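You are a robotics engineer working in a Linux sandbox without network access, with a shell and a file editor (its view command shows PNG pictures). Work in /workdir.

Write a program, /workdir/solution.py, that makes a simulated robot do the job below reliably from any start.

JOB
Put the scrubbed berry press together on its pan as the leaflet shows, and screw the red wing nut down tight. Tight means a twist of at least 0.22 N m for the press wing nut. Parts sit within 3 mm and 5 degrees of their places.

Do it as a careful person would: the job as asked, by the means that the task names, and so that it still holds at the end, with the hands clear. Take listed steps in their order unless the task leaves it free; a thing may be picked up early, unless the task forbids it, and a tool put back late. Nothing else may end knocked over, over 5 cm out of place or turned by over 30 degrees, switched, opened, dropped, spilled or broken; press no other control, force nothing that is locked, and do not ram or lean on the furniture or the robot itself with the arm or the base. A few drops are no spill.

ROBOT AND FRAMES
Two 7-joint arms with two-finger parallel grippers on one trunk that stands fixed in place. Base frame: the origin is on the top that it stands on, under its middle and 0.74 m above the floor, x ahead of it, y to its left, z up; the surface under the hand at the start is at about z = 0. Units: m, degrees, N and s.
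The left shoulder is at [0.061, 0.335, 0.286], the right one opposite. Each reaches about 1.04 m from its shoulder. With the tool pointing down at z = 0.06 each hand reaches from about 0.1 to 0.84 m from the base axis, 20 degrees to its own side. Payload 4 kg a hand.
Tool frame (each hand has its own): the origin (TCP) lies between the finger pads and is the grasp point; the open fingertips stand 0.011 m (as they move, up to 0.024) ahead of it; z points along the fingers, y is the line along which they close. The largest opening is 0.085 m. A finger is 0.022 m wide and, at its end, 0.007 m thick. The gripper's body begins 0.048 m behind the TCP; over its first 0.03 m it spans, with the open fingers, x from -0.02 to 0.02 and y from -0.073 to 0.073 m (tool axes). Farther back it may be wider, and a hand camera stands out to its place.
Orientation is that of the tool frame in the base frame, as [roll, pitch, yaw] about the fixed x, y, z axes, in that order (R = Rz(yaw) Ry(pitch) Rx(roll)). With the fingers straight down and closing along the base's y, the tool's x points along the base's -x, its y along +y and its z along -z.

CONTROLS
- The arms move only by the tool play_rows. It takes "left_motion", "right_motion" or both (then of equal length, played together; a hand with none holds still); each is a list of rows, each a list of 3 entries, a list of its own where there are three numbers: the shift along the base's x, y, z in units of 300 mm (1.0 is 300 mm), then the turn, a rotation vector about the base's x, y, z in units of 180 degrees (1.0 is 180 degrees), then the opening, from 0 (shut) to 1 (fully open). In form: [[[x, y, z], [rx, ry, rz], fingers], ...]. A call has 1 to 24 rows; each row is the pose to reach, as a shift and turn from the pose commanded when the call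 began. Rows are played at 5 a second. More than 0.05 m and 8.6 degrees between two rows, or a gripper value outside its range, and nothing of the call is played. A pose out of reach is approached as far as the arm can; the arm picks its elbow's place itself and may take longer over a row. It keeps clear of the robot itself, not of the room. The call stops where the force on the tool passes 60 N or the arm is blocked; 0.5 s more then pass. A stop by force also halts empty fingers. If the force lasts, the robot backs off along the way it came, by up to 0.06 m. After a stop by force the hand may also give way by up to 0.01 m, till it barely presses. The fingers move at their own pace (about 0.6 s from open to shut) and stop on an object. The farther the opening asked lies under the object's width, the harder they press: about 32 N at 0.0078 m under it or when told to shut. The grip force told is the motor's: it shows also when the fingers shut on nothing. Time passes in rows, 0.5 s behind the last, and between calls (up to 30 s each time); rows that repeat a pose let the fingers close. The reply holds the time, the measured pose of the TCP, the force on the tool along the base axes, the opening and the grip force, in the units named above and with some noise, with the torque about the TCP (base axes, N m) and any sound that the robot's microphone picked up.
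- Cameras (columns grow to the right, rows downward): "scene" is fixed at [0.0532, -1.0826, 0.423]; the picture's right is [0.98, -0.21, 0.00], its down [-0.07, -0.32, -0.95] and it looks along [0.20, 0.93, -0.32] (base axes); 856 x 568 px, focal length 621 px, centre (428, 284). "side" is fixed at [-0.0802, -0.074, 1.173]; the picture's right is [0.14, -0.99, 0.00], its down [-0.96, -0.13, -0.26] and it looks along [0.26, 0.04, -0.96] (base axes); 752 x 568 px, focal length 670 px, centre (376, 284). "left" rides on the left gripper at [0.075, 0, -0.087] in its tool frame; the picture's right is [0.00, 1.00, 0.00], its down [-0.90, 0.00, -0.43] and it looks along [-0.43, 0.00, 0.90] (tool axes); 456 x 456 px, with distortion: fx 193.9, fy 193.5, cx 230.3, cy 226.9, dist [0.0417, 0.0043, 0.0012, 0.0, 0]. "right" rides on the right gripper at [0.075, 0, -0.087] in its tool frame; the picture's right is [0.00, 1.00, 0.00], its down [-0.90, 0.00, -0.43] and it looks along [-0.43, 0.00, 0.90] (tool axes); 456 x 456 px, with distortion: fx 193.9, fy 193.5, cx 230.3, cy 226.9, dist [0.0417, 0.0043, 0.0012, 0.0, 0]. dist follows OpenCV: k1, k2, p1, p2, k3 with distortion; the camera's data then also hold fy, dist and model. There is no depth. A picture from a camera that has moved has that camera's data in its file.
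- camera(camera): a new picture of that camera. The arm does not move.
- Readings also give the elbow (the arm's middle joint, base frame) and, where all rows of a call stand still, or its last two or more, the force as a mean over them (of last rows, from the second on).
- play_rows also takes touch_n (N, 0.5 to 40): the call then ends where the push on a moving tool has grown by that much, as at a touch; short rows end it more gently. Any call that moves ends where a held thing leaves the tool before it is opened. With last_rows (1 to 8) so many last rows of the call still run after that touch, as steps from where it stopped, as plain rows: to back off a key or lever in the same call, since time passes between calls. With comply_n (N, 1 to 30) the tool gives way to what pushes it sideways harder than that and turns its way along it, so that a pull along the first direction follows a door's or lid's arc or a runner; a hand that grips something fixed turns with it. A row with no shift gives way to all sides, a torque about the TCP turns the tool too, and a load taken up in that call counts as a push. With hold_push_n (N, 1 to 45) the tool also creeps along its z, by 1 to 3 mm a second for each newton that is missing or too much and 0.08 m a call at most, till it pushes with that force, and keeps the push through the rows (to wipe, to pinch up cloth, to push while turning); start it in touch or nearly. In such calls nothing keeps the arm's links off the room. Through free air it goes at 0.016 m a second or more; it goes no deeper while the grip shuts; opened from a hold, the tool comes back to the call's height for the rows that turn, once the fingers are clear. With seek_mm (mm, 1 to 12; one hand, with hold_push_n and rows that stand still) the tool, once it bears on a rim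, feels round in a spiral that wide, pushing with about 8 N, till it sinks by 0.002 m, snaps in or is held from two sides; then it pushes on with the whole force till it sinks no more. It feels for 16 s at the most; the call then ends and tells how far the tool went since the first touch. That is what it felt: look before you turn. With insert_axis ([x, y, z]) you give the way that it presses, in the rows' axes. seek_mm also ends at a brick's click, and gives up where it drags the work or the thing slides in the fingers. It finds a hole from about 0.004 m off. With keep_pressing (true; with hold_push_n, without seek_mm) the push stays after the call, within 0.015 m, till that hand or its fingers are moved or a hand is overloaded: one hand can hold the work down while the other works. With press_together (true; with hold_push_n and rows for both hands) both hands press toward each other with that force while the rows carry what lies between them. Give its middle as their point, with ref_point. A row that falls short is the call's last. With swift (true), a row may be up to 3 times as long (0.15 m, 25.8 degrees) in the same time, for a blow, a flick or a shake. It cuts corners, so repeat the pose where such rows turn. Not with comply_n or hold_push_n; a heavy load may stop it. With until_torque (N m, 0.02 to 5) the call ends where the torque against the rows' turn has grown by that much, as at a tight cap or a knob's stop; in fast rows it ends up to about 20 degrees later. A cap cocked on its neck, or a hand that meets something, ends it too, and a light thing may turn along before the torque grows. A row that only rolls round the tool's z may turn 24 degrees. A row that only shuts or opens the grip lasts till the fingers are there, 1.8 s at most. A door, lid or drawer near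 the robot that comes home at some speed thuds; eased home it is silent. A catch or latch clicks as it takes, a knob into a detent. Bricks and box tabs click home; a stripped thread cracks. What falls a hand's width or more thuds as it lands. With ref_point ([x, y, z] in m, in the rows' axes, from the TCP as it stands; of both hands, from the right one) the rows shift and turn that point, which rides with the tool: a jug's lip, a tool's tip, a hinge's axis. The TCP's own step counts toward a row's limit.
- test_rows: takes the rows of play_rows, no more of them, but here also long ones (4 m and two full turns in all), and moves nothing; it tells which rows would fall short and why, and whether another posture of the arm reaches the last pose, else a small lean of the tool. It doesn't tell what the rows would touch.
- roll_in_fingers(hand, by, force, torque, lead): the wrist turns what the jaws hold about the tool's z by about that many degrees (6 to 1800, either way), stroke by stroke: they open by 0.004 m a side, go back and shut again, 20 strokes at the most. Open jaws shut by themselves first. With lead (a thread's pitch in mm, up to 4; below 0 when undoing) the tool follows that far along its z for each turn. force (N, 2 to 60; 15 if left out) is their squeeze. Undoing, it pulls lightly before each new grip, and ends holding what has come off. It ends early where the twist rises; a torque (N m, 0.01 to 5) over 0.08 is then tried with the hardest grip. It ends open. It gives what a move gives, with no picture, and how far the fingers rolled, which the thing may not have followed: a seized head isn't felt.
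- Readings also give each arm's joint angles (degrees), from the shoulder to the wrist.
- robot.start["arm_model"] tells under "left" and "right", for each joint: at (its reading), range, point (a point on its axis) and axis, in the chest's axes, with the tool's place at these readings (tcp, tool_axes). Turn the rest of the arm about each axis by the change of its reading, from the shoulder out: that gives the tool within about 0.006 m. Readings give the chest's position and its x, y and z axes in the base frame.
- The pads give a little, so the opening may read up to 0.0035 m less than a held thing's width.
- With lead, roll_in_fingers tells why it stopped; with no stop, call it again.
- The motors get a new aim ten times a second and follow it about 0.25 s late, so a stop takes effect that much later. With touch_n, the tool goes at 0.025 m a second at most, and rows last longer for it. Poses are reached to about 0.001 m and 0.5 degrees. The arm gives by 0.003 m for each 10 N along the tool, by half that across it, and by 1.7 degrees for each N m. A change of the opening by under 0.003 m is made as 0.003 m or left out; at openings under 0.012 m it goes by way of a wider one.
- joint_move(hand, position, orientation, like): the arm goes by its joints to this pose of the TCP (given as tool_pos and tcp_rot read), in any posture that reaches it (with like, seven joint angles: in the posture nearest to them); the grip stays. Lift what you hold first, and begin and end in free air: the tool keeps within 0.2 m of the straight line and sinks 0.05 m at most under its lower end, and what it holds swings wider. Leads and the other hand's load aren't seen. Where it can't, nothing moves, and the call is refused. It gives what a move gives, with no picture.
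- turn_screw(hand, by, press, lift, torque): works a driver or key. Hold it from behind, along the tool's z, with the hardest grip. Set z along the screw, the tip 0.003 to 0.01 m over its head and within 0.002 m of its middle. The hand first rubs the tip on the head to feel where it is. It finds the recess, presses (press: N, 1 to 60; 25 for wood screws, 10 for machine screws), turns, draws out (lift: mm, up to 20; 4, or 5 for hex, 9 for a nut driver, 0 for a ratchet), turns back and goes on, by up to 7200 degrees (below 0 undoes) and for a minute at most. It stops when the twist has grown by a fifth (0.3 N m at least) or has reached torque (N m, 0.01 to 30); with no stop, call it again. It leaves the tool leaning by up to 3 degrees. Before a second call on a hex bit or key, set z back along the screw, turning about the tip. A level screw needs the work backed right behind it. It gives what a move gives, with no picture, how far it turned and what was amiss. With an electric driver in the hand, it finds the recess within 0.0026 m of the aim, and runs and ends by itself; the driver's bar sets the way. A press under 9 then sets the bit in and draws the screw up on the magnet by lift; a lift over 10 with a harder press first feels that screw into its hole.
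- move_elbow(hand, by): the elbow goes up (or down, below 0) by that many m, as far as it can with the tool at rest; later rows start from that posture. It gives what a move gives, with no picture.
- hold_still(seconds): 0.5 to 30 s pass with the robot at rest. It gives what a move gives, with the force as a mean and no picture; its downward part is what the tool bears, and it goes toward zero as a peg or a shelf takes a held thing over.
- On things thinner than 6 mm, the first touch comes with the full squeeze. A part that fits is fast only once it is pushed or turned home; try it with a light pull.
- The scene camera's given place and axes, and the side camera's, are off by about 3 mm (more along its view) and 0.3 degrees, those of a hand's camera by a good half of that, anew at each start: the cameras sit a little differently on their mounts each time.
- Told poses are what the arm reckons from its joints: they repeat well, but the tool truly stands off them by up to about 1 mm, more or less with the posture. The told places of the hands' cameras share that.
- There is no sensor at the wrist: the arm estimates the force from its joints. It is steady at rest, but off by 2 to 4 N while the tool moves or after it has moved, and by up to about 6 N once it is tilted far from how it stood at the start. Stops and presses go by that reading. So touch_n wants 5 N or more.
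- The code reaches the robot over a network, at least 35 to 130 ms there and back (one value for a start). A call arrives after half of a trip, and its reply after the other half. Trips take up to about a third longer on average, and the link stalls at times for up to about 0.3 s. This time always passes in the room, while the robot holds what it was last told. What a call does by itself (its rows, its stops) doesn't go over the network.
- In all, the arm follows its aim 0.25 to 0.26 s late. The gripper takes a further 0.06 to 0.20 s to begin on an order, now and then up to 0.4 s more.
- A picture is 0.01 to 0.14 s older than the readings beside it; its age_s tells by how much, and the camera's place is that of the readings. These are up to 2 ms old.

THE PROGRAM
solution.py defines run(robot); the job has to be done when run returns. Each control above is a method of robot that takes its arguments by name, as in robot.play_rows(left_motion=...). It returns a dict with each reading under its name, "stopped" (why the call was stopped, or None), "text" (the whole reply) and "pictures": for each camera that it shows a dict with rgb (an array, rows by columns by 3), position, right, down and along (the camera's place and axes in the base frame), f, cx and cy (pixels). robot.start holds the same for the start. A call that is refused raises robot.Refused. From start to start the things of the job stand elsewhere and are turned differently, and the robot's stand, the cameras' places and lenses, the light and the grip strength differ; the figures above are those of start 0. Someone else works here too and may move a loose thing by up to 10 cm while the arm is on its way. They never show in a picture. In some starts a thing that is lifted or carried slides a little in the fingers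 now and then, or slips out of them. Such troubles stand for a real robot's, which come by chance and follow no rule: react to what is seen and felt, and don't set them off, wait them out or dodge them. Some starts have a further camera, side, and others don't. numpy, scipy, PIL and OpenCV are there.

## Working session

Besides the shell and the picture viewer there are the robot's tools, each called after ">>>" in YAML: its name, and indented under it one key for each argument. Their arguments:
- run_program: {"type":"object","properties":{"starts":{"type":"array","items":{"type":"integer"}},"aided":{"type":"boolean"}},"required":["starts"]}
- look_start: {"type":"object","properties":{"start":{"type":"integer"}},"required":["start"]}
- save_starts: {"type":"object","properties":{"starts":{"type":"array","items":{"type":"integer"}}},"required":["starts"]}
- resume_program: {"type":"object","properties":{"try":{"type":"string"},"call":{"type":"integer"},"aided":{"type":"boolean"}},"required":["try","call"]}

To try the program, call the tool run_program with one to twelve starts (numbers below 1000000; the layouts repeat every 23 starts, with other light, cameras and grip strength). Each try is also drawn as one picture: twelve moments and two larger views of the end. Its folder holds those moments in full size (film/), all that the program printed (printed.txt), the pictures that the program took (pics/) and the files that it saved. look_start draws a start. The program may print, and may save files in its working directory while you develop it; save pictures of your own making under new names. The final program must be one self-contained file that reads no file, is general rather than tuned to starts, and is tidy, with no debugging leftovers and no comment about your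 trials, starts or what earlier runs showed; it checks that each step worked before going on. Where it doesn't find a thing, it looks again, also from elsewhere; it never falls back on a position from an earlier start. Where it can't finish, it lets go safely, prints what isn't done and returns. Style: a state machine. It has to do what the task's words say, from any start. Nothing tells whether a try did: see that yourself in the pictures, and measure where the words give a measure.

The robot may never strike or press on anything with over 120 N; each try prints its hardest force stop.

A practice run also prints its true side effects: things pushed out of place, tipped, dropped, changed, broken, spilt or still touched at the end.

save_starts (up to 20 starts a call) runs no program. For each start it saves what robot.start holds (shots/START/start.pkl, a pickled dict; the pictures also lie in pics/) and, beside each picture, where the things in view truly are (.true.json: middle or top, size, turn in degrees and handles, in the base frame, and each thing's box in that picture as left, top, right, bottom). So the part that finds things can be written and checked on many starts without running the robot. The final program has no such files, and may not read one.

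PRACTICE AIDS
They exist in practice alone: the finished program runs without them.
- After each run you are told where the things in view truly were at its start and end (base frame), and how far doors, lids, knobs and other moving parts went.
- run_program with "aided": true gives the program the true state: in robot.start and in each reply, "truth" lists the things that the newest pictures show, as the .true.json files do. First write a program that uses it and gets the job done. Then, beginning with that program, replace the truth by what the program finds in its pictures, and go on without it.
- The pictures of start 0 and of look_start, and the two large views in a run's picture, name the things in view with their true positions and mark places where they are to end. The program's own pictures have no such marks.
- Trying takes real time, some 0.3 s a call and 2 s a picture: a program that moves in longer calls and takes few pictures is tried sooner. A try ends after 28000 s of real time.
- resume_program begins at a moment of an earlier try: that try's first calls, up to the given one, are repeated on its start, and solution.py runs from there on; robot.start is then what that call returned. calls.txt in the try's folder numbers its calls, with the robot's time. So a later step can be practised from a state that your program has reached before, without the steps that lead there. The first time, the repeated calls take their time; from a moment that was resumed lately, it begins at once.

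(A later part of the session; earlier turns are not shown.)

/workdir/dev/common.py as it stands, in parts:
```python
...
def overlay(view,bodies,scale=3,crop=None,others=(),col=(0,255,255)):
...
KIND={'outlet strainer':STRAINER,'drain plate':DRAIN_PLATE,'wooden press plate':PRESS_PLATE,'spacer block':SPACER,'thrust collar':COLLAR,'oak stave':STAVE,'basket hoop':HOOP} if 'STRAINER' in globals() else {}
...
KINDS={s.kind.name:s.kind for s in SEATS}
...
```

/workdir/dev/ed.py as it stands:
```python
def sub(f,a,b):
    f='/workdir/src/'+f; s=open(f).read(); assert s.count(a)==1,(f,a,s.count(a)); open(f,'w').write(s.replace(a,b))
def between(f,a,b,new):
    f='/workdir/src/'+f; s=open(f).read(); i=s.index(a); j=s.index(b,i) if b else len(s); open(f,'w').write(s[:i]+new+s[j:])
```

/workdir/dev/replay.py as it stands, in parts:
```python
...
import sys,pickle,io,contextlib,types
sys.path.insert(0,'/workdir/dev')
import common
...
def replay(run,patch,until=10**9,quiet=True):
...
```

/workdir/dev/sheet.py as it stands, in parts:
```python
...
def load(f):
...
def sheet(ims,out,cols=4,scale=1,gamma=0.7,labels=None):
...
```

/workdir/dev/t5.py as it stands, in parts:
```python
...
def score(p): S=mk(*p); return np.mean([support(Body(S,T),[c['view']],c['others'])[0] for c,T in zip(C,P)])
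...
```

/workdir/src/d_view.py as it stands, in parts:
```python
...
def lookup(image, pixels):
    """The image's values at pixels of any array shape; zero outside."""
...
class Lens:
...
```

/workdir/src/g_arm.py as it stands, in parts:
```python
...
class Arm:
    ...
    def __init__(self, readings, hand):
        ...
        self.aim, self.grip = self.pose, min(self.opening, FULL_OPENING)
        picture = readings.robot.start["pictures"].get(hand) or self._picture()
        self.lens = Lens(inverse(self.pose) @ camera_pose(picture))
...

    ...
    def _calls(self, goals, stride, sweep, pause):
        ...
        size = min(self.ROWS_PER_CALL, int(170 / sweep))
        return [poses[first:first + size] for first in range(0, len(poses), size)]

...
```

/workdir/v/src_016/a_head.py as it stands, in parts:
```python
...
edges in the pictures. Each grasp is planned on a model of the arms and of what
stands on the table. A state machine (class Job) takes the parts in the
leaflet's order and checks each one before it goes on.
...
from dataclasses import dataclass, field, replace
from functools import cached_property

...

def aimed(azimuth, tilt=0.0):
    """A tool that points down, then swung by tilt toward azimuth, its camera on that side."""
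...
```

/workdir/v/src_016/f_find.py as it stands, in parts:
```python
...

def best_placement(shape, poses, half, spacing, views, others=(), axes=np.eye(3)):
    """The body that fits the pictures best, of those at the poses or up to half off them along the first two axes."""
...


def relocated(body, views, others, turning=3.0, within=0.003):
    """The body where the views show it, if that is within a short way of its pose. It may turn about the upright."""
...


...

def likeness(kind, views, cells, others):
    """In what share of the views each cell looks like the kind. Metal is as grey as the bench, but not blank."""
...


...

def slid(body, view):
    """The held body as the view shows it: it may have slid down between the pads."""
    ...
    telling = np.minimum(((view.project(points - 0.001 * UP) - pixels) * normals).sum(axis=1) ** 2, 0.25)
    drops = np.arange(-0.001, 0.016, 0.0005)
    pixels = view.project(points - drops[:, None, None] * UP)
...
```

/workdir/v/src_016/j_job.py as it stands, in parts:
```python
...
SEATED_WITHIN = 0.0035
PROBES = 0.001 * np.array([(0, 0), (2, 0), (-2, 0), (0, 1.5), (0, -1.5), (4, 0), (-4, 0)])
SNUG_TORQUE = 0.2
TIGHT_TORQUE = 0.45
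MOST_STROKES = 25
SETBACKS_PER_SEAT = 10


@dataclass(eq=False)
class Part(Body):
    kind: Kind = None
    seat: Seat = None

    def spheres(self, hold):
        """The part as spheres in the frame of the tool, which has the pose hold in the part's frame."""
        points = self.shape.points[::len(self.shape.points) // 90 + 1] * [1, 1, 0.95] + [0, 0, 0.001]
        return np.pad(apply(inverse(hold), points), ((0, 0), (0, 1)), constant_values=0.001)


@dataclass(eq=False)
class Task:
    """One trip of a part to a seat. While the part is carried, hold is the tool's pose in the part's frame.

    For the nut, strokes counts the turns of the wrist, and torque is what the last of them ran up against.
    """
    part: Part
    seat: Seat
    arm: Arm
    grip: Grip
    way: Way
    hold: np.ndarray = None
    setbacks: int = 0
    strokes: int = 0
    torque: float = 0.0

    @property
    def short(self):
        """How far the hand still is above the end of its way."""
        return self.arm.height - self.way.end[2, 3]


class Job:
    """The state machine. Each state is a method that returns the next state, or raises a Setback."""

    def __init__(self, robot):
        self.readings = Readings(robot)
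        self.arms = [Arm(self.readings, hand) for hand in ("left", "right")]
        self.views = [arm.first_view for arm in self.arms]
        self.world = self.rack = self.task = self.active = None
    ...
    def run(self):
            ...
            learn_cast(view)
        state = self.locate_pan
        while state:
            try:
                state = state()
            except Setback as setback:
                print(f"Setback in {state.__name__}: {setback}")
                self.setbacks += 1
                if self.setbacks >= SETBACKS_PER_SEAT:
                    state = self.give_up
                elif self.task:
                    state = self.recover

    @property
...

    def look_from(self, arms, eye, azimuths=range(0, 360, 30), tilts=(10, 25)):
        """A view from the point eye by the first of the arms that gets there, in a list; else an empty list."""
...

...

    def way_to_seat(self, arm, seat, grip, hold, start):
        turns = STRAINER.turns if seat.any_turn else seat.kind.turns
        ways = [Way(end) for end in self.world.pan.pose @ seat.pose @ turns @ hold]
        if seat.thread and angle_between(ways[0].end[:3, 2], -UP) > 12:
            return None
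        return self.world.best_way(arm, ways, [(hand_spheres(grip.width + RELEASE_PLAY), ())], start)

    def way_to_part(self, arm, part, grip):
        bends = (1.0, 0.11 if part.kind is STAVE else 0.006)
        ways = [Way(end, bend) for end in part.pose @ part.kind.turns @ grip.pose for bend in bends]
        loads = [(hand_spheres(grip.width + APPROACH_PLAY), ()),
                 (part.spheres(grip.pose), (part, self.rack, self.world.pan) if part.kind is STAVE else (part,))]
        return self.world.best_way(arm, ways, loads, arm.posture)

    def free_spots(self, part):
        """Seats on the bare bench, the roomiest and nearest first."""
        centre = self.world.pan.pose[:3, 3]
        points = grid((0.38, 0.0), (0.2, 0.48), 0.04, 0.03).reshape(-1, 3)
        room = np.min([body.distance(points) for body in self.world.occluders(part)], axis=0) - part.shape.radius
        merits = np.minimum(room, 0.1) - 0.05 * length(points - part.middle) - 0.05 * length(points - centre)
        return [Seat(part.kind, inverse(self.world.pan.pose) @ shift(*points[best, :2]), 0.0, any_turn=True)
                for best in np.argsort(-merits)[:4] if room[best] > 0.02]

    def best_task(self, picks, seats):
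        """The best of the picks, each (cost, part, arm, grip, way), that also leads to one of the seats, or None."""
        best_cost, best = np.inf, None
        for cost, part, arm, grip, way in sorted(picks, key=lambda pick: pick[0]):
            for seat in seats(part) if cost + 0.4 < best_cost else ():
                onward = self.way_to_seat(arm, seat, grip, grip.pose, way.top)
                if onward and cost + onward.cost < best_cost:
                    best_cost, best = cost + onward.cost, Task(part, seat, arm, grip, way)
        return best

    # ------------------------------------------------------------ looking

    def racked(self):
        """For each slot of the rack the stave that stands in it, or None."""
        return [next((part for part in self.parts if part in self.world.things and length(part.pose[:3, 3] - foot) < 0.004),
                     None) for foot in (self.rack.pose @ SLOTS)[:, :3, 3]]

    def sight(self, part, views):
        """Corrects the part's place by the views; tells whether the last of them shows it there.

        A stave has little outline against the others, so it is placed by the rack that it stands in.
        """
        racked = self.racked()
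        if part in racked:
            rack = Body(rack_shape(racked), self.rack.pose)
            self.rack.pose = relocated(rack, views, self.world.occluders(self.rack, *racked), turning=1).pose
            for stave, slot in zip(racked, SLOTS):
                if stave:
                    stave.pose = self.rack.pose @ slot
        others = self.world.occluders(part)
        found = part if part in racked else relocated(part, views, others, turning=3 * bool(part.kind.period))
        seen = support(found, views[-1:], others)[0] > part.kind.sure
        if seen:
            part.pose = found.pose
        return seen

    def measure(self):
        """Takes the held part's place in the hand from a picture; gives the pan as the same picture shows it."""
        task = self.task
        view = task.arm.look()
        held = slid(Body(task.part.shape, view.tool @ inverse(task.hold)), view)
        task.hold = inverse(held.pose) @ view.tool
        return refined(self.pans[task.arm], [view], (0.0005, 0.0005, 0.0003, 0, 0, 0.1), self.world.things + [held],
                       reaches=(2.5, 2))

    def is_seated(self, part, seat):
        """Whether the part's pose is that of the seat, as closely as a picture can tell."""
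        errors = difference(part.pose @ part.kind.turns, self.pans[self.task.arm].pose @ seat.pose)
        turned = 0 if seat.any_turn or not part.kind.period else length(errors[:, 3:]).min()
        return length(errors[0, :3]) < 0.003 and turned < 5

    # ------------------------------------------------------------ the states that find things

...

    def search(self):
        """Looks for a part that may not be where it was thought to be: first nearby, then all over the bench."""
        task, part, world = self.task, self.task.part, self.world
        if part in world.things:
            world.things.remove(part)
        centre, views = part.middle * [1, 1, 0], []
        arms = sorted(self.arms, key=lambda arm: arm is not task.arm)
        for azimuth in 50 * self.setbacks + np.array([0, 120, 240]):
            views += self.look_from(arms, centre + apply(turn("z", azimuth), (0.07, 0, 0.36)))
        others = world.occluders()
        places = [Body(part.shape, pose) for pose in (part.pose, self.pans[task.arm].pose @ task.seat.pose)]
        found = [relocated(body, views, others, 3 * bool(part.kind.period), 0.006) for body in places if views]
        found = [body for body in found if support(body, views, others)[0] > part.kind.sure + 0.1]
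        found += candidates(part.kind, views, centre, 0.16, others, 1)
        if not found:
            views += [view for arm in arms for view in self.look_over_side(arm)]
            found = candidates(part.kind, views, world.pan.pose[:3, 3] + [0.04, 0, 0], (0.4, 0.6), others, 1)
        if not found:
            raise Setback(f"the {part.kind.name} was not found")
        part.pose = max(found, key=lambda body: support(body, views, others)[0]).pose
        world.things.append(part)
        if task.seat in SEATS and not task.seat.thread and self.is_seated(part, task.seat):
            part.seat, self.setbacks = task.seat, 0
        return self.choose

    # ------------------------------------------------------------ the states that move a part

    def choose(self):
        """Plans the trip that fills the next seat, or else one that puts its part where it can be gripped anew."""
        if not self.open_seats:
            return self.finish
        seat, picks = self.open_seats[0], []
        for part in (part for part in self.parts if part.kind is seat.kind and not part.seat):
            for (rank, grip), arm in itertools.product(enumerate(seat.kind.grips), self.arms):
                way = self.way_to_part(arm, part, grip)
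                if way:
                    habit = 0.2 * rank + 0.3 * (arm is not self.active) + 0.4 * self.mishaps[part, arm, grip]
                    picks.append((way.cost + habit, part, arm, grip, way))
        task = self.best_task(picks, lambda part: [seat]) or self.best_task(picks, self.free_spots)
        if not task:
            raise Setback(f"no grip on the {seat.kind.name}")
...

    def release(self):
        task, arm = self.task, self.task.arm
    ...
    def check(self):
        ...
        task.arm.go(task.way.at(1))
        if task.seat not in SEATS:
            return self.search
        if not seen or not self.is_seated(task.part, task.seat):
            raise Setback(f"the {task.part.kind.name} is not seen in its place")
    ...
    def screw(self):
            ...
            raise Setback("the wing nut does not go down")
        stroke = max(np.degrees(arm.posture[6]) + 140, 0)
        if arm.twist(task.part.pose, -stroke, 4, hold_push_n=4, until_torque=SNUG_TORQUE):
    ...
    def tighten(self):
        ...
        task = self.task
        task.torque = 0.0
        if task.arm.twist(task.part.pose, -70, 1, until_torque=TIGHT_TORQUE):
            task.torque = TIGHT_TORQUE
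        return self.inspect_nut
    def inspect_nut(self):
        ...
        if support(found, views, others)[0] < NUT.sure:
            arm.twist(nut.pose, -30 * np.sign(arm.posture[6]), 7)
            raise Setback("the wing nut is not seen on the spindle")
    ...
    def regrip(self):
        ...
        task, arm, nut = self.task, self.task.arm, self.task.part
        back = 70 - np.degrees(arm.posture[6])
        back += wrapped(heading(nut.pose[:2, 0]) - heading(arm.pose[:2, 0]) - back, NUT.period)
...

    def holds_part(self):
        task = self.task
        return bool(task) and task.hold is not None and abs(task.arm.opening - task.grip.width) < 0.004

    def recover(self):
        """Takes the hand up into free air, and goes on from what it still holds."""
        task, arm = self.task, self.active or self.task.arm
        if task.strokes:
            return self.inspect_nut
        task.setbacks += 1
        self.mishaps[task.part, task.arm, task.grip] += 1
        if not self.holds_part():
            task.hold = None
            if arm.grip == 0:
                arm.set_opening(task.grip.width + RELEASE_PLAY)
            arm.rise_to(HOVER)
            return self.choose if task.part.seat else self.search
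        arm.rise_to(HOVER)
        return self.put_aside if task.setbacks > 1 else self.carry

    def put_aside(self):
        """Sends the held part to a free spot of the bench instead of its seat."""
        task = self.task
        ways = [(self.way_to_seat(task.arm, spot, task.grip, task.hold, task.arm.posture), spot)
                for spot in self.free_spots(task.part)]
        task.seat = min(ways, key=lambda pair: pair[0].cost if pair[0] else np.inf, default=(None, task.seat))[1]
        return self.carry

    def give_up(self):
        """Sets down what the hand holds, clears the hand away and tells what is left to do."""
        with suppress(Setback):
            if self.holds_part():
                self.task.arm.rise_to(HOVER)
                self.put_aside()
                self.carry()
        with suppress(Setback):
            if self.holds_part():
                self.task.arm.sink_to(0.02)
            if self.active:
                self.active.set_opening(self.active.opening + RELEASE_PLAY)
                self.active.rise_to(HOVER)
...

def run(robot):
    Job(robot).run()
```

```bash
cd /workdir; cat > /tmp/e2.py <<'E'
import sys; sys.path.insert(0,'/workdir/dev')
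from ed import *
between('f_find.py','def best_placement','def relocated','''def placement(body, offsets, line_maps, others=(), samples=100):
    """The body shifted by that of the offsets which best fits the line maps (one for each view), and its score."""
    total, count = np.zeros(len(offsets)), np.full(len(offsets), 0.3 * samples)
    for view, lines in line_maps.items():
        edges = body.visible_edges(view, others, masked=False)
        edges = edges[::len(edges) // samples + 1]
        points = apply(body.pose, edges[:, :3])
        x, y = view.outline(points, edges[:, 3:] @ body.pose[:3, :3].T)[1].T
        pixels = view.project(points + offsets[:, None])
        found, clear = lookup(lines, pixels), lookup(view.clear, pixels)
        total += ((found[..., 0] * (x * x - y * y) + found[..., 1] * 2 * x * y) * clear).sum(axis=1)
        count += clear.sum(axis=1)
    scores = total / count
    return scores.max(), Body(body.shape, shift(*offsets[scores.argmax()]) @ body.pose)


def best_placement(shape, poses, half, spacing, views, others=(), axes=np.eye(3)):
    """The body that fits the pictures best, of those at the poses or up to half off them along the first two axes."""
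    offsets = grid((0, 0), half, spacing).reshape(-1, 3) @ axes.T
    line_maps = {view: blurred(view.lines, max(1.0, 0.5 * spacing * view.focal[0] / length(view.eye - poses[0][:3, 3])))
                 for view in views}
    return max((placement(Body(shape, pose), offsets, line_maps, others) for pose in poses), key=first)[1]


''')
sub('a_head.py','''def aimed(''','''def first(items):
    return items[0]


def aimed(''')
sub('g_arm.py','return [poses[first:first + size] for first in range(0, len(poses), size)]','return [poses[begin:begin + size] for begin in range(0, len(poses), size)]')
between('f_find.py','def likeness','def slid','''def tinted(kind, view, points):
    return length(view.hues(points) - kind.hue) < 0.06 + 0.2 * length(np.array(kind.hue))


def likeness(kind, views, cells, others):
    """In what share of the views each cell looks like the kind. Metal is as grey as the bench, but not blank."""
    votes, count = np.zeros(cells.shape[:2]), np.full(cells.shape[:2], 0.3)
    for view in views:
        pixels = view.project(cells)
        free = view.uncovered(apply(body.pose, hull) for body in others for hull in body.shape.hulls)
        weight = lookup(view.clear * free, pixels) * np.clip(unit(view.eye - cells)[..., 2] * 2 - 0.8, 0, 1)
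        alike = tinted(kind, view, cells)
        if kind.hue == METAL:
            alike = alike * lookup(view.glints if kind is STRAINER else view.busy, pixels)
        votes += weight * alike
        count += weight
    return votes / count


def patches(kind, views, centre, half, others):
    """Places on the bench about centre that look like the kind, each after its merit; the likeliest first."""
    shape, spacing = kind.shape, 0.004
    cells = grid(centre, half, spacing, 0.034 if kind is STRAINER else min(shape.middle[2], 0.02))
    radius = length(shape.points[:, :2]).max()
    inside = length(grid((0, 0), 1.5 * radius + 0.008, spacing)) < radius
    kernel = inside / inside.sum() - 0.5 * ~inside / (~inside).sum()
    match = cv2.filter2D(likeness(kind, views, cells, others), -1, kernel, borderType=cv2.BORDER_CONSTANT)
    while match.max() > 0.03:
        cell = cells[np.unravel_index(match.argmax(), match.shape)]
        yield match.max(), cell
        match[length(cells - cell) < 1.3 * radius + 0.01] = 0


def turned_to_lugs(hoop, views, others):
    """The pose of the hoop that has its lugs on the right two of its eight flats."""
    lugs = Shape(*hoop.shape.solids, edges=[edge for lug in LUGS for edge in lug.rims if edge[:, 2].max() > 0.022])
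    return max((hoop.pose @ turn("z", angle) for angle in range(0, HOOP.period, 45)),
               key=lambda pose: support(Body(lugs, pose), views, others)[0])


def candidates(kind, views, centre, half, others, count):
    """Up to count bodies of the kind that stand on the bench about centre; the likeliest first."""
    found = []
    for merit, cell in itertools.islice(patches(kind, views, centre, half, others), count + 2):
        near = nearest_views(cell, views)
        poses = [shift(*cell[:2]) @ turn("z", angle) for angle in range(0, kind.period or 1, 9)]
        body = best_placement(kind.shape, poses, 0.012 + length(kind.shape.points[:, :2]).max() / 5, 0.003, near, others)
        body = refined(body, near, (0.004, 0.004, 0, 0, 0, 5 * bool(kind.period)), others)
        if kind is HOOP:
            body.pose = turned_to_lugs(body, near, others)
        found.append((support(body, near, others)[0] + 0.3 * merit, body))
    return [body for score, body in sorted(found, key=first, reverse=True) if score > kind.sure + 0.15][:count]


def unexplained_lines(view, others):
    """The view's line map without the edges of the known bodies."""
    mask = np.ones(view.clear.shape, np.float32)
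    for body in others:
        for pixel in view.project(apply(body.pose, body.visible_edges(view, others)[:, :3])).round().astype(int):
            cv2.circle(mask, pixel.tolist(), 2, 0, -1)
    return blurred(view.lines * mask[..., None], 1.5)


def laid_down(kind, body):
    """The body laid exactly on the bench if it lies about so, else None."""
    for lying in kind.lying:
        laid = Body(body.shape, shift(*body.middle[:2]) @ turn("z", heading(body.pose[:2, 2])) @ lying)
        if np.abs(laid.distance(body.points)).max() < 0.0035:
            return laid
    return None


def toppled(kind, views, foot, others):
    """Bodies of the kind that lie or lean near where its foot came down, each with its foot toward that point."""
    shape, spacing = kind.shape, 0.005
    cells = np.stack([grid(foot, 0.15, spacing, z) for z in np.arange(spacing, 0.17, spacing)], axis=2)
    seen = np.array([view.sees(cells) for view in views])
    alike = (seen & [tinted(kind, view, cells) for view in views]).sum(axis=0)
    room = (alike >= np.maximum(2, seen.sum(axis=0) - 1)) & (np.min([body.distance(cells, 0.01) for body in others], 0) > 0)
    middles, padded = np.argwhere(room[..., :24]), np.pad(room, 10)
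    line_maps = {view: unexplained_lines(view, others) for view in views}
    core, found = np.array([(x, 0, z) for x in (-0.01, 0.01) for z in (-0.038, 0, 0.038)]), []
    for tilt, roll in itertools.product(range(10, 91, 10), (0, 45, 90, 135)):
        for yaw in np.arange(0, 360 if tilt < 90 else 180, 10 / np.sin(np.radians(tilt))):
            attitude = turn("z", yaw) @ turn("y", tilt) @ turn("z", roll)
            steps = np.round(apply(attitude, core) / spacing).astype(int) + 10
            places = cells[tuple(middles[padded[tuple((middles[:, None] + steps).T)].all(axis=0)].T)]
            if len(places):
                centre = places.mean(axis=0)
                body = Body(shape, shift(*centre) @ attitude @ shift(*-shape.middle))
                found.append(placement(body, places - centre, line_maps, samples=30))
    for _, body in sorted(found, key=first, reverse=True)[:12]:
        body = refined(body, views, (0.004,) * 3 + (10,) * 3, others, reaches=(4, 3, 3, 2))
        if length(apply(body.pose, 2 * shape.middle) - foot * [1, 1, 0]) < length(body.pose[:3, 3] - foot * [1, 1, 0]):
            body.pose = body.pose @ shift(*2 * shape.middle) @ turn("x", 180)
        yield laid_down(kind, body) or body


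''')
sub('f_find.py','np.arange(-0.001, 0.016, 0.0005)','np.arange(-0.001, 0.025, 0.0005)')
E
python3 /tmp/e2.py; cat > dev/t15.py <<'E'
"""dump the state at each search of a run -> v/search_RUN.pkl"""
from replay import *
import numpy as np
def dump(run,until):
    out=[]; J=[]
    def patch(ns,rb):
        f=ns['Job'].search; lk=ns['Arm'].look; V=[]
        def look(a):
            v=lk(a); V.append(((rb.last['pictures'][a.hand],v.lens.mount,v.lens.cast,v.tool,min(.085,a.opening)),rb.last.get('truth'),rb.i)); return v
        ns['Arm'].look=look
        def g(s):
            V.clear(); p=s.task.part; w=s.world
            c=dict(run=run,i=rb.i,kind=p.kind.name,pose=p.pose.copy(),foot=getattr(s.task,'foot',p.pose[:3,3]).copy(),pan=w.pan.pose,rack=s.rack.pose.copy(),leaf=w.furniture[-1].pose,things=[(q.kind.name,q.pose.copy()) for q in s.parts if q is not p])
            try: return f(s)
            finally: c['views']=list(V[:4]); c['found']=p.pose.copy(); out.append(c)
        g.__name__='search'; ns['Job'].search=g
        for name in sys.argv[3:]: pass
    replay(run,patch,until)
    pickle.dump(out,open('/workdir/v/search_%s.pkl'%run.split('/')[-1],'wb')); print(run,len(out))
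dump(sys.argv[1],int(sys.argv[2]) if len(sys.argv)>2 else 10**9)
E
(python3 dev/t15.py runs/016_start0 360 & python3 dev/t15.py runs/016_start13 290; wait) 2>&1 | tail
```

```text
runs/016_start13 3
runs/016_start0 4
```

```bash
cd /workdir; cat >> dev/common.py <<'E'
def search_cases(pat='*'):
    for f in sorted(glob.glob(f'/workdir/v/search_{pat}.pkl')):
        for c in pickle.load(open(f,'rb')):
            c['truth']=[t for v in c['views'] for t in v[1] or ()]
            c['views']=[View(p,Lens(m,ca),t,o) for (p,m,ca,t,o),_,_ in c['views']]
            c['others']=[Body(PAN,c['pan']),Body(TRUNK,np.eye(4)),Body(RACK,c['rack']),Body(LEAFLET,c['leaf'])]+[Body(KINDS[k].shape,p) for k,p in c['things']]
            c['id']=f"{c['run'].split('/')[-1]}@{c['i']}"; K=KINDS[c['kind']]
            T=[t for t in c['truth'] if t['name'] in KIND and KIND[t['name']] is K and all(length(o.middle-t['centre'])>0.008 for o in c['others'][4:])]
            c['true']=T[-1] if T else None
            yield c
E
cat > dev/t16.py <<'E'
from common import *
ims=[]
for c in search_cases(sys.argv[1]):
    if c['kind']!='stave': continue
    V=c['views'][:int(os.environ.get('NV',4))]; t0=time.time(); F=[(*support(b,V,c['others']),b) for b in toppled(STAVE,V,c['foot'],c['others'])]; t=c['true']
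    print(c['id'],round(time.time()-t0),'true',t and (t['centre'],t['tilt'],t['yaw']), 'last',np.round(support(relocated(Body(STAVE.shape,c['pose']),V,c['others']),V,c['others']),2))
    F.sort(key=first,reverse=True); seen=[]
    for s,n,b in F:
        if all(length(b.middle-m)>0.002 for m in seen) and len(seen)<3: seen.append(b.middle); print('    ',round(s,2),n,b.middle,round(angle_between(b.pose[:3,2],UP)),round(heading(b.pose[:2,2])),'err',t and np.round((b.middle-t['centre'])*1e3,1))
    if F: ims+=[overlay(v,[F[0][2]],3,110,c['others']) for v in V]
sheet(ims,'/workdir/v/o.png',4,1)
E
NV=3 python3 dev/t16.py '016*'
```

```text
016_start0@282 15 true ([0.259, 0.023, 0.024], 106, -179.0) last [  0.14 322.  ]
     0.84 305 [0.2594 0.023  0.0221] 106 -88 err [ 0.4  0.  -1.9]
     0.73 306 [0.2594 0.0284 0.024 ] 96 -89 err [ 0.4  5.4 -0. ]
     0.7 315 [0.259  0.0256 0.0265] 121 -88 err [-0.   2.6  2.5]
016_start0@317 1 true ([0.259, 0.023, 0.024], 106, -179.0) last [  0.6 410. ]
     0.24 339 [0.4989 0.2394 0.0672] 9 -20 err [239.9 216.4  43.2]
     0.23 297 [0.4983 0.2344 0.0702] 11 50 err [239.3 211.4  46.2]
     0.22 309 [0.4983 0.2365 0.05  ] 11 -55 err [239.3 213.5  26. ]
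016_start0@339 1 true ([0.259, 0.023, 0.024], 106, -179.0) last [  0.63 388.  ]
     0.63 395 [0.5004 0.2356 0.0463] 1 -138 err [241.4 212.6  22.3]
     0.44 378 [0.5025 0.234  0.0694] 5 -37 err [243.5 211.   45.4]
     0.34 234 [0.3579 0.1563 0.1248] 9 24 err [ 98.9 133.3 100.8]
016_start13@280 13 true ([0.257, 0.265, 0.054], 0, -99.0) last [  0.48 317.  ]
     0.4 171 [0.3656 0.2768 0.0402] 102 78 err [108.6  11.8 -13.8]
     0.38 314 [0.3511 0.2713 0.0764] 88 81 err [94.1  6.3 22.4]
     0.36 250 [0.2825 0.2981 0.0283] 77 81 err [ 25.5  33.1 -25.7]
```

View /workdir/v/o.png

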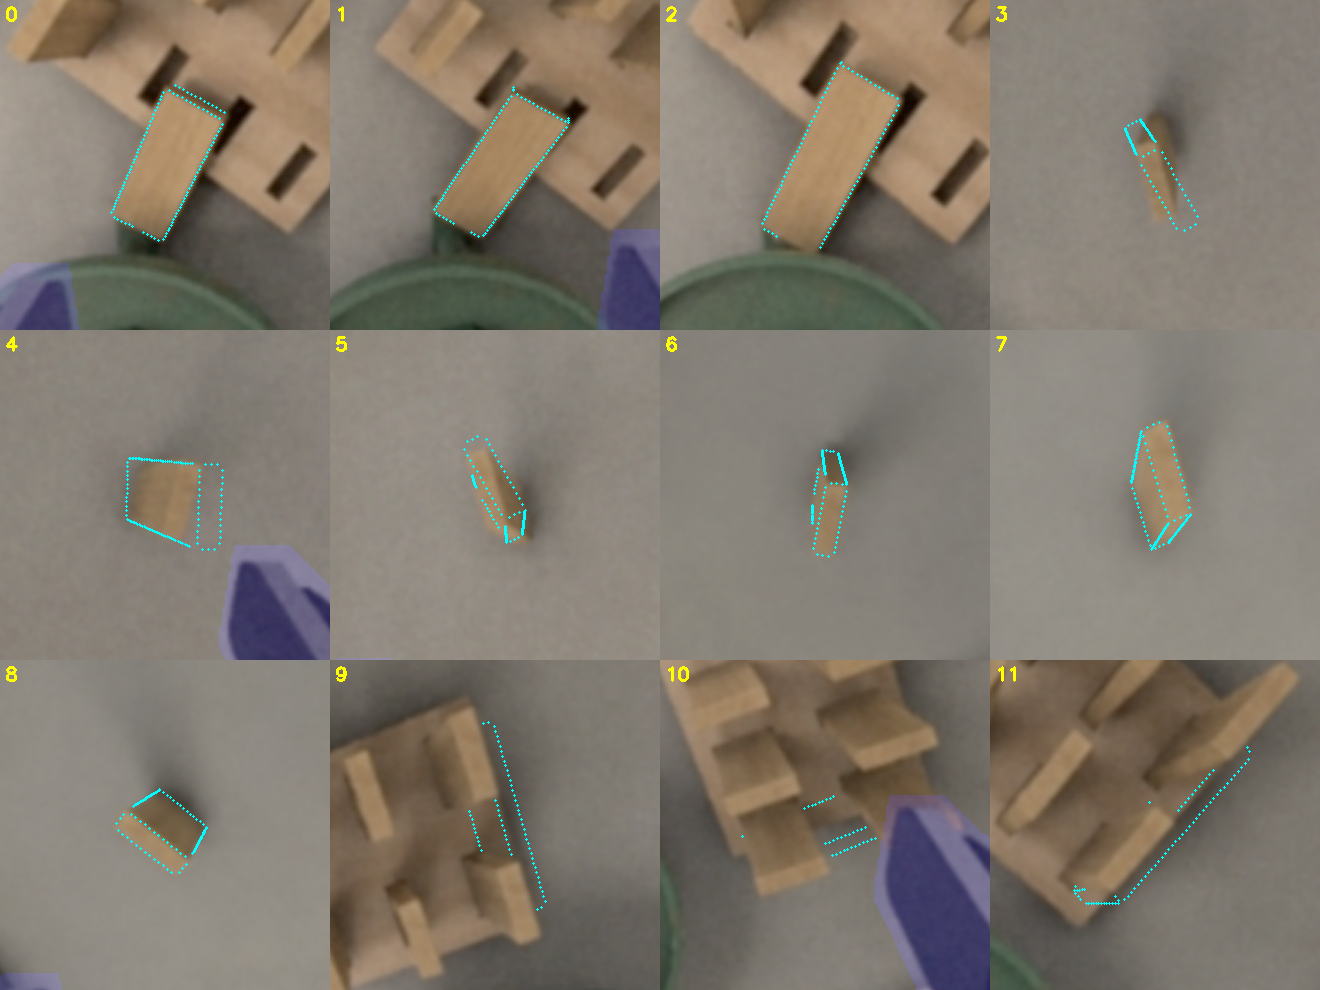

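```bash
cd /workdir; cat > /tmp/e3.py <<'E'
import sys; sys.path.insert(0,'/workdir/dev')
from ed import *
sub('f_find.py','itertools.product(range(10, 91, 10), (0, 45, 90, 135))','itertools.product((2, *range(10, 91, 10)), np.arange(0, 180, 22.5))')
sub('f_find.py','''        yield laid_down(kind, body) or body
''','''        body = laid_down(kind, body) or body
        if min(body.points[:, 2].min(), *(other.distance(body.points).min() for other in others)) > -0.005:
            yield body
''')
J='j_job.py'
sub(J,'''TIGHT_TORQUE = 0.45
MOST_STROKES = 25
SETBACKS_PER_SEAT = 10
''','''TIGHT_TORQUE = 0.45
MOST_STROKES = 25
SETBACKS_PER_SEAT = 14
LOOK_HEIGHT = 0.135
''')
between(J,'@dataclass(eq=False)\nclass Part','class Job','''@dataclass(eq=False)
class Part(Body):
    kind: Kind = None
    seat: Seat = None

    @property
    def leaning(self):
        return not self.upright and not laid_down(self.kind, self)

    def spheres(self, frame):
        """The part as spheres in a frame that has this pose in the part's own."""
        points = self.shape.points[::len(self.shape.points) // 90 + 1]
        return np.pad(apply(inverse(frame), points), ((0, 0), (0, 1)), constant_values=0.001)


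@dataclass(eq=False)
class Task:
    """One trip of a part to a seat. While the part is carried, hold is the tool's pose in the part's frame.

    foot is where the part's origin was last known to be. For the nut, strokes counts the turns of the wrist,
    and torque is what the last of them ran up against.
    """
    part: Part
    seat: Seat
    arm: Arm
    grip: Grip
    way: Way
    foot: np.ndarray
    hold: np.ndarray = None
    setbacks: int = 0
    strokes: int = 0
    torque: float = 0.0

    @property
    def rise(self):
        """How far the hand is above the end of its way."""
        return self.arm.height - self.way.end[2, 3]

    @property
    def gripped(self):
        return abs(self.arm.opening - self.grip.width) < min(0.004, self.grip.width / 2)


''')
between(J,'        state = self.locate_pan\n','    @property\n    def open_seats','''        state = self.locate_pan
        while state != self.finish and self.setbacks < SETBACKS_PER_SEAT:
            try:
                state = state()
            except Setback as setback:
                print(f"Setback in {state.__name__}: {setback}")
                self.setbacks += 1
                if self.task:
                    state = self.recover
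        self.finish()

''')
sub(J,'''    def look_from(self, arms, eye, azimuths=range(0, 360, 30), tilts=(10, 25)):''','''    def retreat(self):
        """Takes the hand up into free air: along its way if it is on that, else straight up."""
        arm, way, rise = self.active or self.task.arm, self.task.way, self.task.rise
        if way.course.any() and length(way.at(rise)[:3, 3] - arm.pose[:3, 3]) < 0.02:
            arm.aim = arm.pose
            arm.go(*way.between(rise, 1), stride=0.015)
        arm.rise_to(HOVER - 0.001)

    def look_from(self, arms, eye, azimuths=range(0, 360, 30), tilts=(10, 25)):''')
between(J,'    def way_to_seat','    # ------------------------------------------------------------ looking','''    def way_to_seat(self, arm, seat, grip, hold, start):
        turns = STRAINER.turns if seat.any_turn else seat.kind.turns
        ways = [Way(end) for end in self.world.pan.pose @ seat.pose @ turns @ hold]
        return self.world.best_way(arm, ways, [(hand_spheres(grip.width + RELEASE_PLAY), 0, ())], start)

    def way_to_part(self, arm, part, grip, courses):
        """The best way for the open hand to the part, and back with it. It may touch what it touches now."""
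        ends = part.pose @ part.kind.turns @ grip.pose
        if part.upright and part.pose[2, 3] > 0.003:
            courses = STRAIGHT, SLANTED + [0.104, 0]
        free = self.world.gaps(part.spheres(inverse(part.pose))[:, None], arm, [part]) > 0.003
        height = ends[:, 2, 3].max()
        loads = [(hand_spheres(grip.width + APPROACH_PLAY), 0, ()), (OPEN_HAND, max(height + 0.059, LOOK_HEIGHT), ())]
        ways = [Way(end, course) for end in ends for course in courses]
        if free.any():
            loads.append((part.spheres(grip.pose)[free], height + 0.007, [part]))
        return self.world.best_way(arm, ways, loads, arm.posture)

    def picks(self, parts, grips, courses):
        """The ways to grip one of the parts, each as (cost, part, arm, grip, way)."""
        found = []
        for part, (rank, grip), arm in itertools.product(parts, enumerate(grips), self.arms):
            way = self.way_to_part(arm, part, grip, courses)
            if way:
                habit = 0.2 * min(rank, 6) + 0.3 * (arm is not self.active) + 0.4 * self.mishaps[part, arm, grip]
                found.append((way.cost + habit, part, arm, grip, way))
        return found

    def free_spots(self, part):
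        """Points of the bare bench, the roomiest and nearest first."""
        centre, spots = self.world.pan.pose[:3, 3], []
        points = grid((0.38, centre[1]), (0.2, 0.44), 0.04).reshape(-1, 3)
        room = np.min([body.distance(points + 0.03 * UP) for body in self.world.occluders(part)], 0) - part.shape.radius
        merits = np.minimum(room, 0.1) - 0.05 * length(points - part.middle) - 0.05 * length(points - centre)
        for best in np.argsort(-merits):
            if room[best] > 0.02 and all(length(points[best] - spot) > 0.1 for spot in spots):
                spots.append(points[best])
        return spots[:4]

    def standing_room(self, part):
        """Seats to stand the part on for a while: for a stave the free slots of the rack."""
        to_pan = inverse(self.world.pan.pose)
        if part.kind is not STAVE:
            return [Seat(part.kind, to_pan @ shift(*spot), 0.0, True, 0.005) for spot in self.free_spots(part)]
        others = self.world.occluders(part, self.rack)
        return [Seat(STAVE, to_pan @ slot, slot[2, 3] + SLOT_DEPTH) for slot in self.rack.pose @ SLOTS
                if min(body.distance(apply(slot, STAVE.shape.points)).min() for body in others) > 0.003]

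    def lying_room(self, part):
        """Seats to lay a toppled part on, with its top toward the robot's side."""
        return [Seat(part.kind, inverse(self.world.pan.pose) @ shift(*spot) @ turn("z", angle) @ lying, lying[2, 3], short=0.01)
                for spot in self.free_spots(part) for angle in (130, 180, 230) for lying in part.kind.lying
                if not part.upright]

    def best_task(self, picks, seats):
        """The best of the picks that also leads to one of the seats that there are for its part, or None."""
        best_cost, best, seats = np.inf, None, cache(seats)
        for cost, part, arm, grip, way in sorted(picks, key=first):
            for seat in seats(part) if cost + 0.4 < best_cost else ():
                onward = self.way_to_seat(arm, seat, grip, grip.pose, way.top)
                if onward and cost + onward.cost < best_cost:
                    best_cost, best = cost + onward.cost, Task(part, seat, arm, grip, way, part.pose[:3, 3])
        return best

''')
sub('a_head.py','import cached_property','import cache, cached_property')
between(J,'    def racked','    def is_seated','''    def racked(self):
        """For each slot of the rack the stave that stands in it, or None."""
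        staves = [part for part in self.parts if part.kind is STAVE and part.upright and part in self.world.things]
        return [next((stave for stave in staves if length(stave.middle - apply(slot, STAVE.shape.middle)) < 0.005), None)
                for slot in self.rack.pose @ SLOTS]

    def sight(self, part, views):
        """Corrects the part's place by the views; tells whether the last of them shows it there.

        A stave has little outline against the others, so it is placed by the rack that it stands in.
        """
        racked, others = self.racked(), self.world.occluders(part)
        if part in racked:
            rack = Body(rack_shape(racked), self.rack.pose)
            self.rack.pose = relocated(rack, views, self.world.occluders(self.rack, *racked), turning=1).pose
            for stave, slot in zip(racked, self.rack.pose @ SLOTS):
                if stave:
                    stave.pose = min(slot @ STAVE.turns, key=lambda pose: angle_between(pose[:3, 0], stave.pose[:3, 0]))
            found = part
        elif part.leaning:
            found = refined(part, views, (0.001,) * 3 + (1,) * 3, others)
        else:
            found = relocated(part, views, others, turning=3 * bool(part.kind.period or not part.upright))
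        seen = support(found, views[-1:], others)[0] > part.kind.sure
        if seen:
            part.pose = found.pose
        return seen

    def measure(self):
        """Takes the held part's place in the hand from a picture; gives the pan as the same picture shows it.

        A part that was picked up toppled may also sit turned between the pads.
        """
        task = self.task
        view = task.arm.look()
        held = Body(task.part.shape, view.tool @ inverse(task.hold))
        if task.part.upright:
            held = slid(held, view)
        else:
            held = swung(held, view, apply(view.tool, (0, 0, fingertip(task.grip.width) - 0.005)))
        task.hold = inverse(held.pose) @ view.tool
        return refined(self.pans[task.arm], [view], (0.0005, 0.0005, 0.0003, 0, 0, 0.1), self.world.things + [held],
                       reaches=(2.5, 2))

''')
sub('f_find.py','def slid(','''def swung(body, view, pivot):
    """The held body as the view shows it: it may have swung about the pivot, where the pads hold it."""
    axes = view.tool[:3, :3]
    poses = [nudged(shift(*pivot), np.append(np.zeros(3), angle * axes[:, 1])) @ shift(*-pivot) @ body.pose
             for angle in range(-20, 21, 2)]
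    found = best_placement(body.shape, poses, 0.003, 0.0015, [view], axes=axes[:, [0, 2, 1]])
    bodies = [refined(start, [view], (0.001, 0, 0.001, 0, 1.5, 0), reaches=(3, 2), axes=axes) for start in (body, found)]
    return bodies[int(support(bodies[1], [view])[0] > support(bodies[0], [view])[0] + 0.08)]


def slid(''')
between(J,'    def search','    def release','''    def search(self):
        """Looks for a part that may not be where it was thought to be: first nearby, then all over the bench."""
        task, part, kind, world = self.task, self.task.part, self.task.part.kind, self.world
        if part in world.things:
            world.things.remove(part)
        arms, others = sorted(self.arms, key=lambda arm: arm is not task.arm), world.occluders()
        eyes = [apply(turn("z", 35 * self.setbacks + azimuth), (0.1, 0, 0.35)) for azimuth in range(0, 360, 90)]
        views = [view for eye in eyes for view in self.look_from(arms, task.foot * [1, 1, 0] + eye, tilts=[10])]
        found = candidates(kind, views, task.foot, 0.16, others, 1)
        if len(views) > 1:
            found.append(relocated(Body(part.shape, part.pose), views, others, 3 * bool(kind.period), 0.006))
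            found += toppled(kind, views, task.foot, others) if kind is STAVE else []
        body = likeliest(kind, found, views, others)
        if not body:
            views += [view for arm in arms for view in self.look_over_side(arm)]
            bench = kind, views, world.pan.pose[:3, 3] + [0.04, 0, 0], (0.4, 0.6), others
            body = next(iter(candidates(*bench, 1)), None)
            if not body:
                task.foot = next(patches(*bench), (0, task.foot))[1] if self.setbacks % 2 else part.pose[:3, 3]
                raise Setback(f"the {kind.name} was not found")
        part.pose = body.pose
        world.things.append(part)
        if task.seat in SEATS[:-1] and self.is_seated(part, task.seat):
            part.seat, self.setbacks = task.seat, 0
        return self.choose

    # ------------------------------------------------------------ the states that move a part

    def choose(self):
        """Plans the trip that fills the next seat, or else one that puts its part where it can be gripped anew.

        A part that leans goes first, since it may lean on the others.
        """
        if not self.open_seats:
            return self.finish
        seat, kind = self.open_seats[0], self.open_seats[0].kind
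        loose = [part for part in self.parts if part.kind is kind and not part.seat]
        for parts in ([part for part in loose if part.leaning], loose):
            task = self.best_task(self.picks(parts, kind.grips, (STRAIGHT, SLANTED)), lambda part: [seat])
            if not task:
                picks = self.picks(parts, kind.spare_grips + kind.grips, (STRAIGHT, SLANTED, FLAT))
                task = self.best_task(picks, self.standing_room) or self.best_task(picks, self.lying_room)
            if task:
                self.task = task
                self.setbacks += task.seat is not seat
                self.mishaps[task.part, task.arm, task.grip] += task.seat is not seat
                return self.approach
        raise Setback(f"no grip on the {kind.name}")

    def approach(self):
        """Brings the open fingers about the part, looking at it on the way."""
        part, arm, way = self.task.part, self.task.arm, self.task.way
        self.travel(arm, way.top)
        hold, rise, views = inverse(part.pose) @ way.end, max(0.06, LOOK_HEIGHT - way.end[2, 3]), []
        arm.grip = FULL_OPENING
        arm.go(*way.between(1, rise), pause=1)
        for lower in (0.045, 0.0, 0.0):
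            views.append(arm.look())
            if not self.sight(part, views):
                raise Setback(f"the {part.kind.name} is not where it was")
            if part.kind is HOOP and len(views) == 1:
                part.pose = turned_to_lugs(part, views, self.world.occluders(part))
            if length(difference(part.pose @ hold, way.end)[3:]) > 20:
                self.retreat()
                self.setbacks += 1
                return self.choose
            way.end, arm.grip = part.pose @ hold, self.task.grip.width + APPROACH_PLAY
            if rise > lower and arm.feel(way.at(rise), *way.between(rise, lower)):
                raise Setback(f"the hand met something on its way to the {part.kind.name}")
            rise = lower
        if length(way.end[:3, 3] - arm.pose[:3, 3]) > 0.001:
            arm.aim = arm.pose
            arm.go(way.end, pause=1)
        return self.grasp

    def grasp(self):
        """Grips the part and lifts it. The pads square it up, save for shifts along them and a turn between them."""
        task, arm = self.task, self.task.arm
        arm.set_opening(0)
        if not task.gripped:
            raise Setback(f"the {task.part.kind.name} is not between the fingers")
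        error = difference(inverse(task.way.end) @ arm.pose, np.eye(4)) * [1, 0, 1, 0, 1, 0]
        task.hold = inverse(task.part.pose) @ task.way.end @ nudged(np.eye(4), error)
        self.world.things.remove(task.part)
        arm.go(*task.way.between(0, 0.04), stride=0.01)
        arm.go(*task.way.between(0.04, 1))
        return self.carry

    def carry(self):
        """Brings the held part to just over its guide and lines it up."""
        task, arm, seat = self.task, self.task.arm, self.task.seat
        way = self.way_to_seat(arm, seat, task.grip, task.hold, arm.posture)
        if not way:
            raise Setback(f"no way to the seat of the {seat.kind.name}")
        task.way = way
        self.travel(arm, way.top, np.vstack([hand_spheres(task.grip.width), task.part.spheres(task.hold)]))
        turned = heading((inverse(self.world.pan.pose @ seat.pose) @ way.end @ inverse(task.hold))[:2, 0])
        entry = seat.entry - seat.pose[2, 3]
        arm.go(way.at(entry + 0.04), pause=1)
        for rise in (entry + 0.018, entry + 0.008):
            way.end = self.measure().pose @ seat.pose @ turn("z", turned) @ task.hold
            arm.settle(way.at(rise), inverse(task.hold)[:3, 3])
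        return self.insert

    def insert(self):
        """Lowers the part until it rests on its seat. Where it catches on a rim, it is tried a little to the side."""
        task, arm, way = self.task, self.task.arm, self.task.way
        place, entry = way.end @ inverse(task.hold), task.seat.entry - task.seat.pose[2, 3]
        for probe in apply(turn("z", heading(way.end[:2, 1]) + 90), PROBES):
            if probe.any():
                way.end = shift(*probe) @ place @ task.hold
                arm.rise_to(way.end[2, 3] + entry + 0.005)
                arm.settle(way.at(entry + 0.005), inverse(task.hold)[:3, 3])
            arm.sink_to(way.end[2, 3] + entry - 0.006, stride=0.0015)
            if task.rise < entry - 0.004:
                arm.sink_to(way.end[2, 3] - 0.004)
            if task.rise > task.seat.short + SEATED_WITHIN:
                self.measure()
                way.end = shift(*probe) @ place @ task.hold
            if task.rise <= task.seat.short + SEATED_WITHIN:
                task.part.pose, task.hold = way.end @ inverse(task.hold), None
                task.foot = task.part.pose[:3, 3]
                self.world.things.append(task.part)
                return self.screw if task.seat is SEATS[-1] else self.release
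        raise Setback(f"the {task.part.kind.name} did not go home")

''')
sub(J,'0.001 * np.array([(0, 0), (2, 0), (-2, 0), (0, 1.5), (0, -1.5), (4, 0), (-4, 0)])','0.001 * np.array([(0, 0, 0), (2, 0, 0), (-2, 0, 0), (0, 1.5, 0), (0, -1.5, 0), (4, 0, 0), (-4, 0, 0)])')
sub(J,'''        if task.seat not in SEATS:
            return self.search
''','''        if task.seat not in SEATS:
            return self.choose if seen else self.search
''')
sub(J,'max(np.degrees(arm.posture[6]) + 140, 0)','max(arm.wrist_turn + 140, 0)')
sub(J,'''        task.torque = 0.0
        if task.arm.twist(task.part.pose, -70, 1, until_torque=TIGHT_TORQUE):
''','''        task.torque = 0.0
        if task.arm.twist(task.part.pose, -70, 1, until_torque=TIGHT_TORQUE) and abs(task.arm.torque[2]) > 0.4:
''')
sub(J,'-30 * np.sign(arm.posture[6])','-30 * np.sign(arm.wrist_turn)')
sub(J,'back = 70 - np.degrees(arm.posture[6])','back = 70 - arm.wrist_turn')
between(J,'    def holds_part','def run(robot)','''    def holds_part(self):
        return bool(self.task) and self.task.hold is not None and self.task.gripped

    def recover(self):
        """Takes the hand up into free air, and goes on from what it still holds."""
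        task, arm = self.task, self.task.arm
        if task.strokes:
            return self.inspect_nut
        task.setbacks += 1
        self.mishaps[task.part, arm, task.grip] += 1
        if self.holds_part():
            self.retreat()
            return self.put_aside if task.setbacks > 1 else self.carry
        if task.hold is not None:
            task.foot, hovering = (arm.pose @ inverse(task.hold))[:3, 3], task.way.end @ inverse(task.hold)
            task.part.pose, task.hold = hovering, None
        if arm.grip == 0:
            arm.set_opening(task.grip.width + RELEASE_PLAY)
        self.retreat()
        return self.choose if task.part.seat else self.search

    def put_aside(self):
        """Sends the held part to a free place instead of its seat."""
        task = self.task
        for seats in (self.standing_room(task.part), self.lying_room(task.part)):
            ways = [(self.way_to_seat(task.arm, seat, task.grip, task.hold, task.arm.posture), seat)
                    for seat in seats if not np.allclose(seat.pose, task.seat.pose)]
            ways = [(way.cost, seat) for way, seat in ways if way]
            if ways:
                task.seat = min(ways, key=first)[1]
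                break
        return self.carry

    def finish(self):
        """Sets down what the hand may still hold, clears the hand away and tells how things stand."""
        with suppress(Setback):
            if self.holds_part():
                self.retreat()
                self.put_aside()
                self.carry()
        with suppress(Setback):
            if self.holds_part():
                self.task.arm.sink_to(0.02)
            if self.active:
                self.active.set_opening(self.active.opening + RELEASE_PLAY)
                self.active.rise_to(HOVER)
                self.park(self.active)
        left = ", ".join(f"{count} x {name}" for name, count in Counter(seat.kind.name for seat in self.open_seats).items())
        print(f"Not done. Not in place: {left}." if left else "The press is put together and its wing nut is tight.")


''')
sub('f_find.py','def swung(','''def likeliest(kind, bodies, views, others):
    """That of the bodies which the views bear out best, or None if they bear out none."""
    scores = [(score * count / (count + 40), body) for body in bodies for score, count in [support(body, views, others)]]
    score, body = max(scores, key=first, default=(0, None))
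    return body if score > kind.sure + 0.08 else None


def swung(''')
E
python3 /tmp/e3.py; ./build.sh dev; grep -n "task.short\|\.thread\|give_up\|\.bend" src/*.py dev/hook.py dev/plan_all.py
```

```text
1945 solution.py
dev/hook.py:36:        print('@%d CHOOSE' % _L['n'], t.part.kind.name, SEATS.index(t.seat) if t.seat in SEATS else 'ASIDE', t.arm.hand, 'grip', t.part.kind.grips.index(t.grip), 'slant', int(t.way.bend < 1), 'cost', round(t.way.cost, 1), _mm(t.part.pose[:2, 3]), 'cpu', round(_time.process_time()))
dev/plan_all.py:22:                line+=f'{seat.kind.name[:3]}:{t.way.cost:.1f}{arm.hand[0]}{part.kind.grips.index(t.grip)}{"s"*(t.way.bend<1)}{"" if t.seat is seat else "[ASIDE]"} '
```

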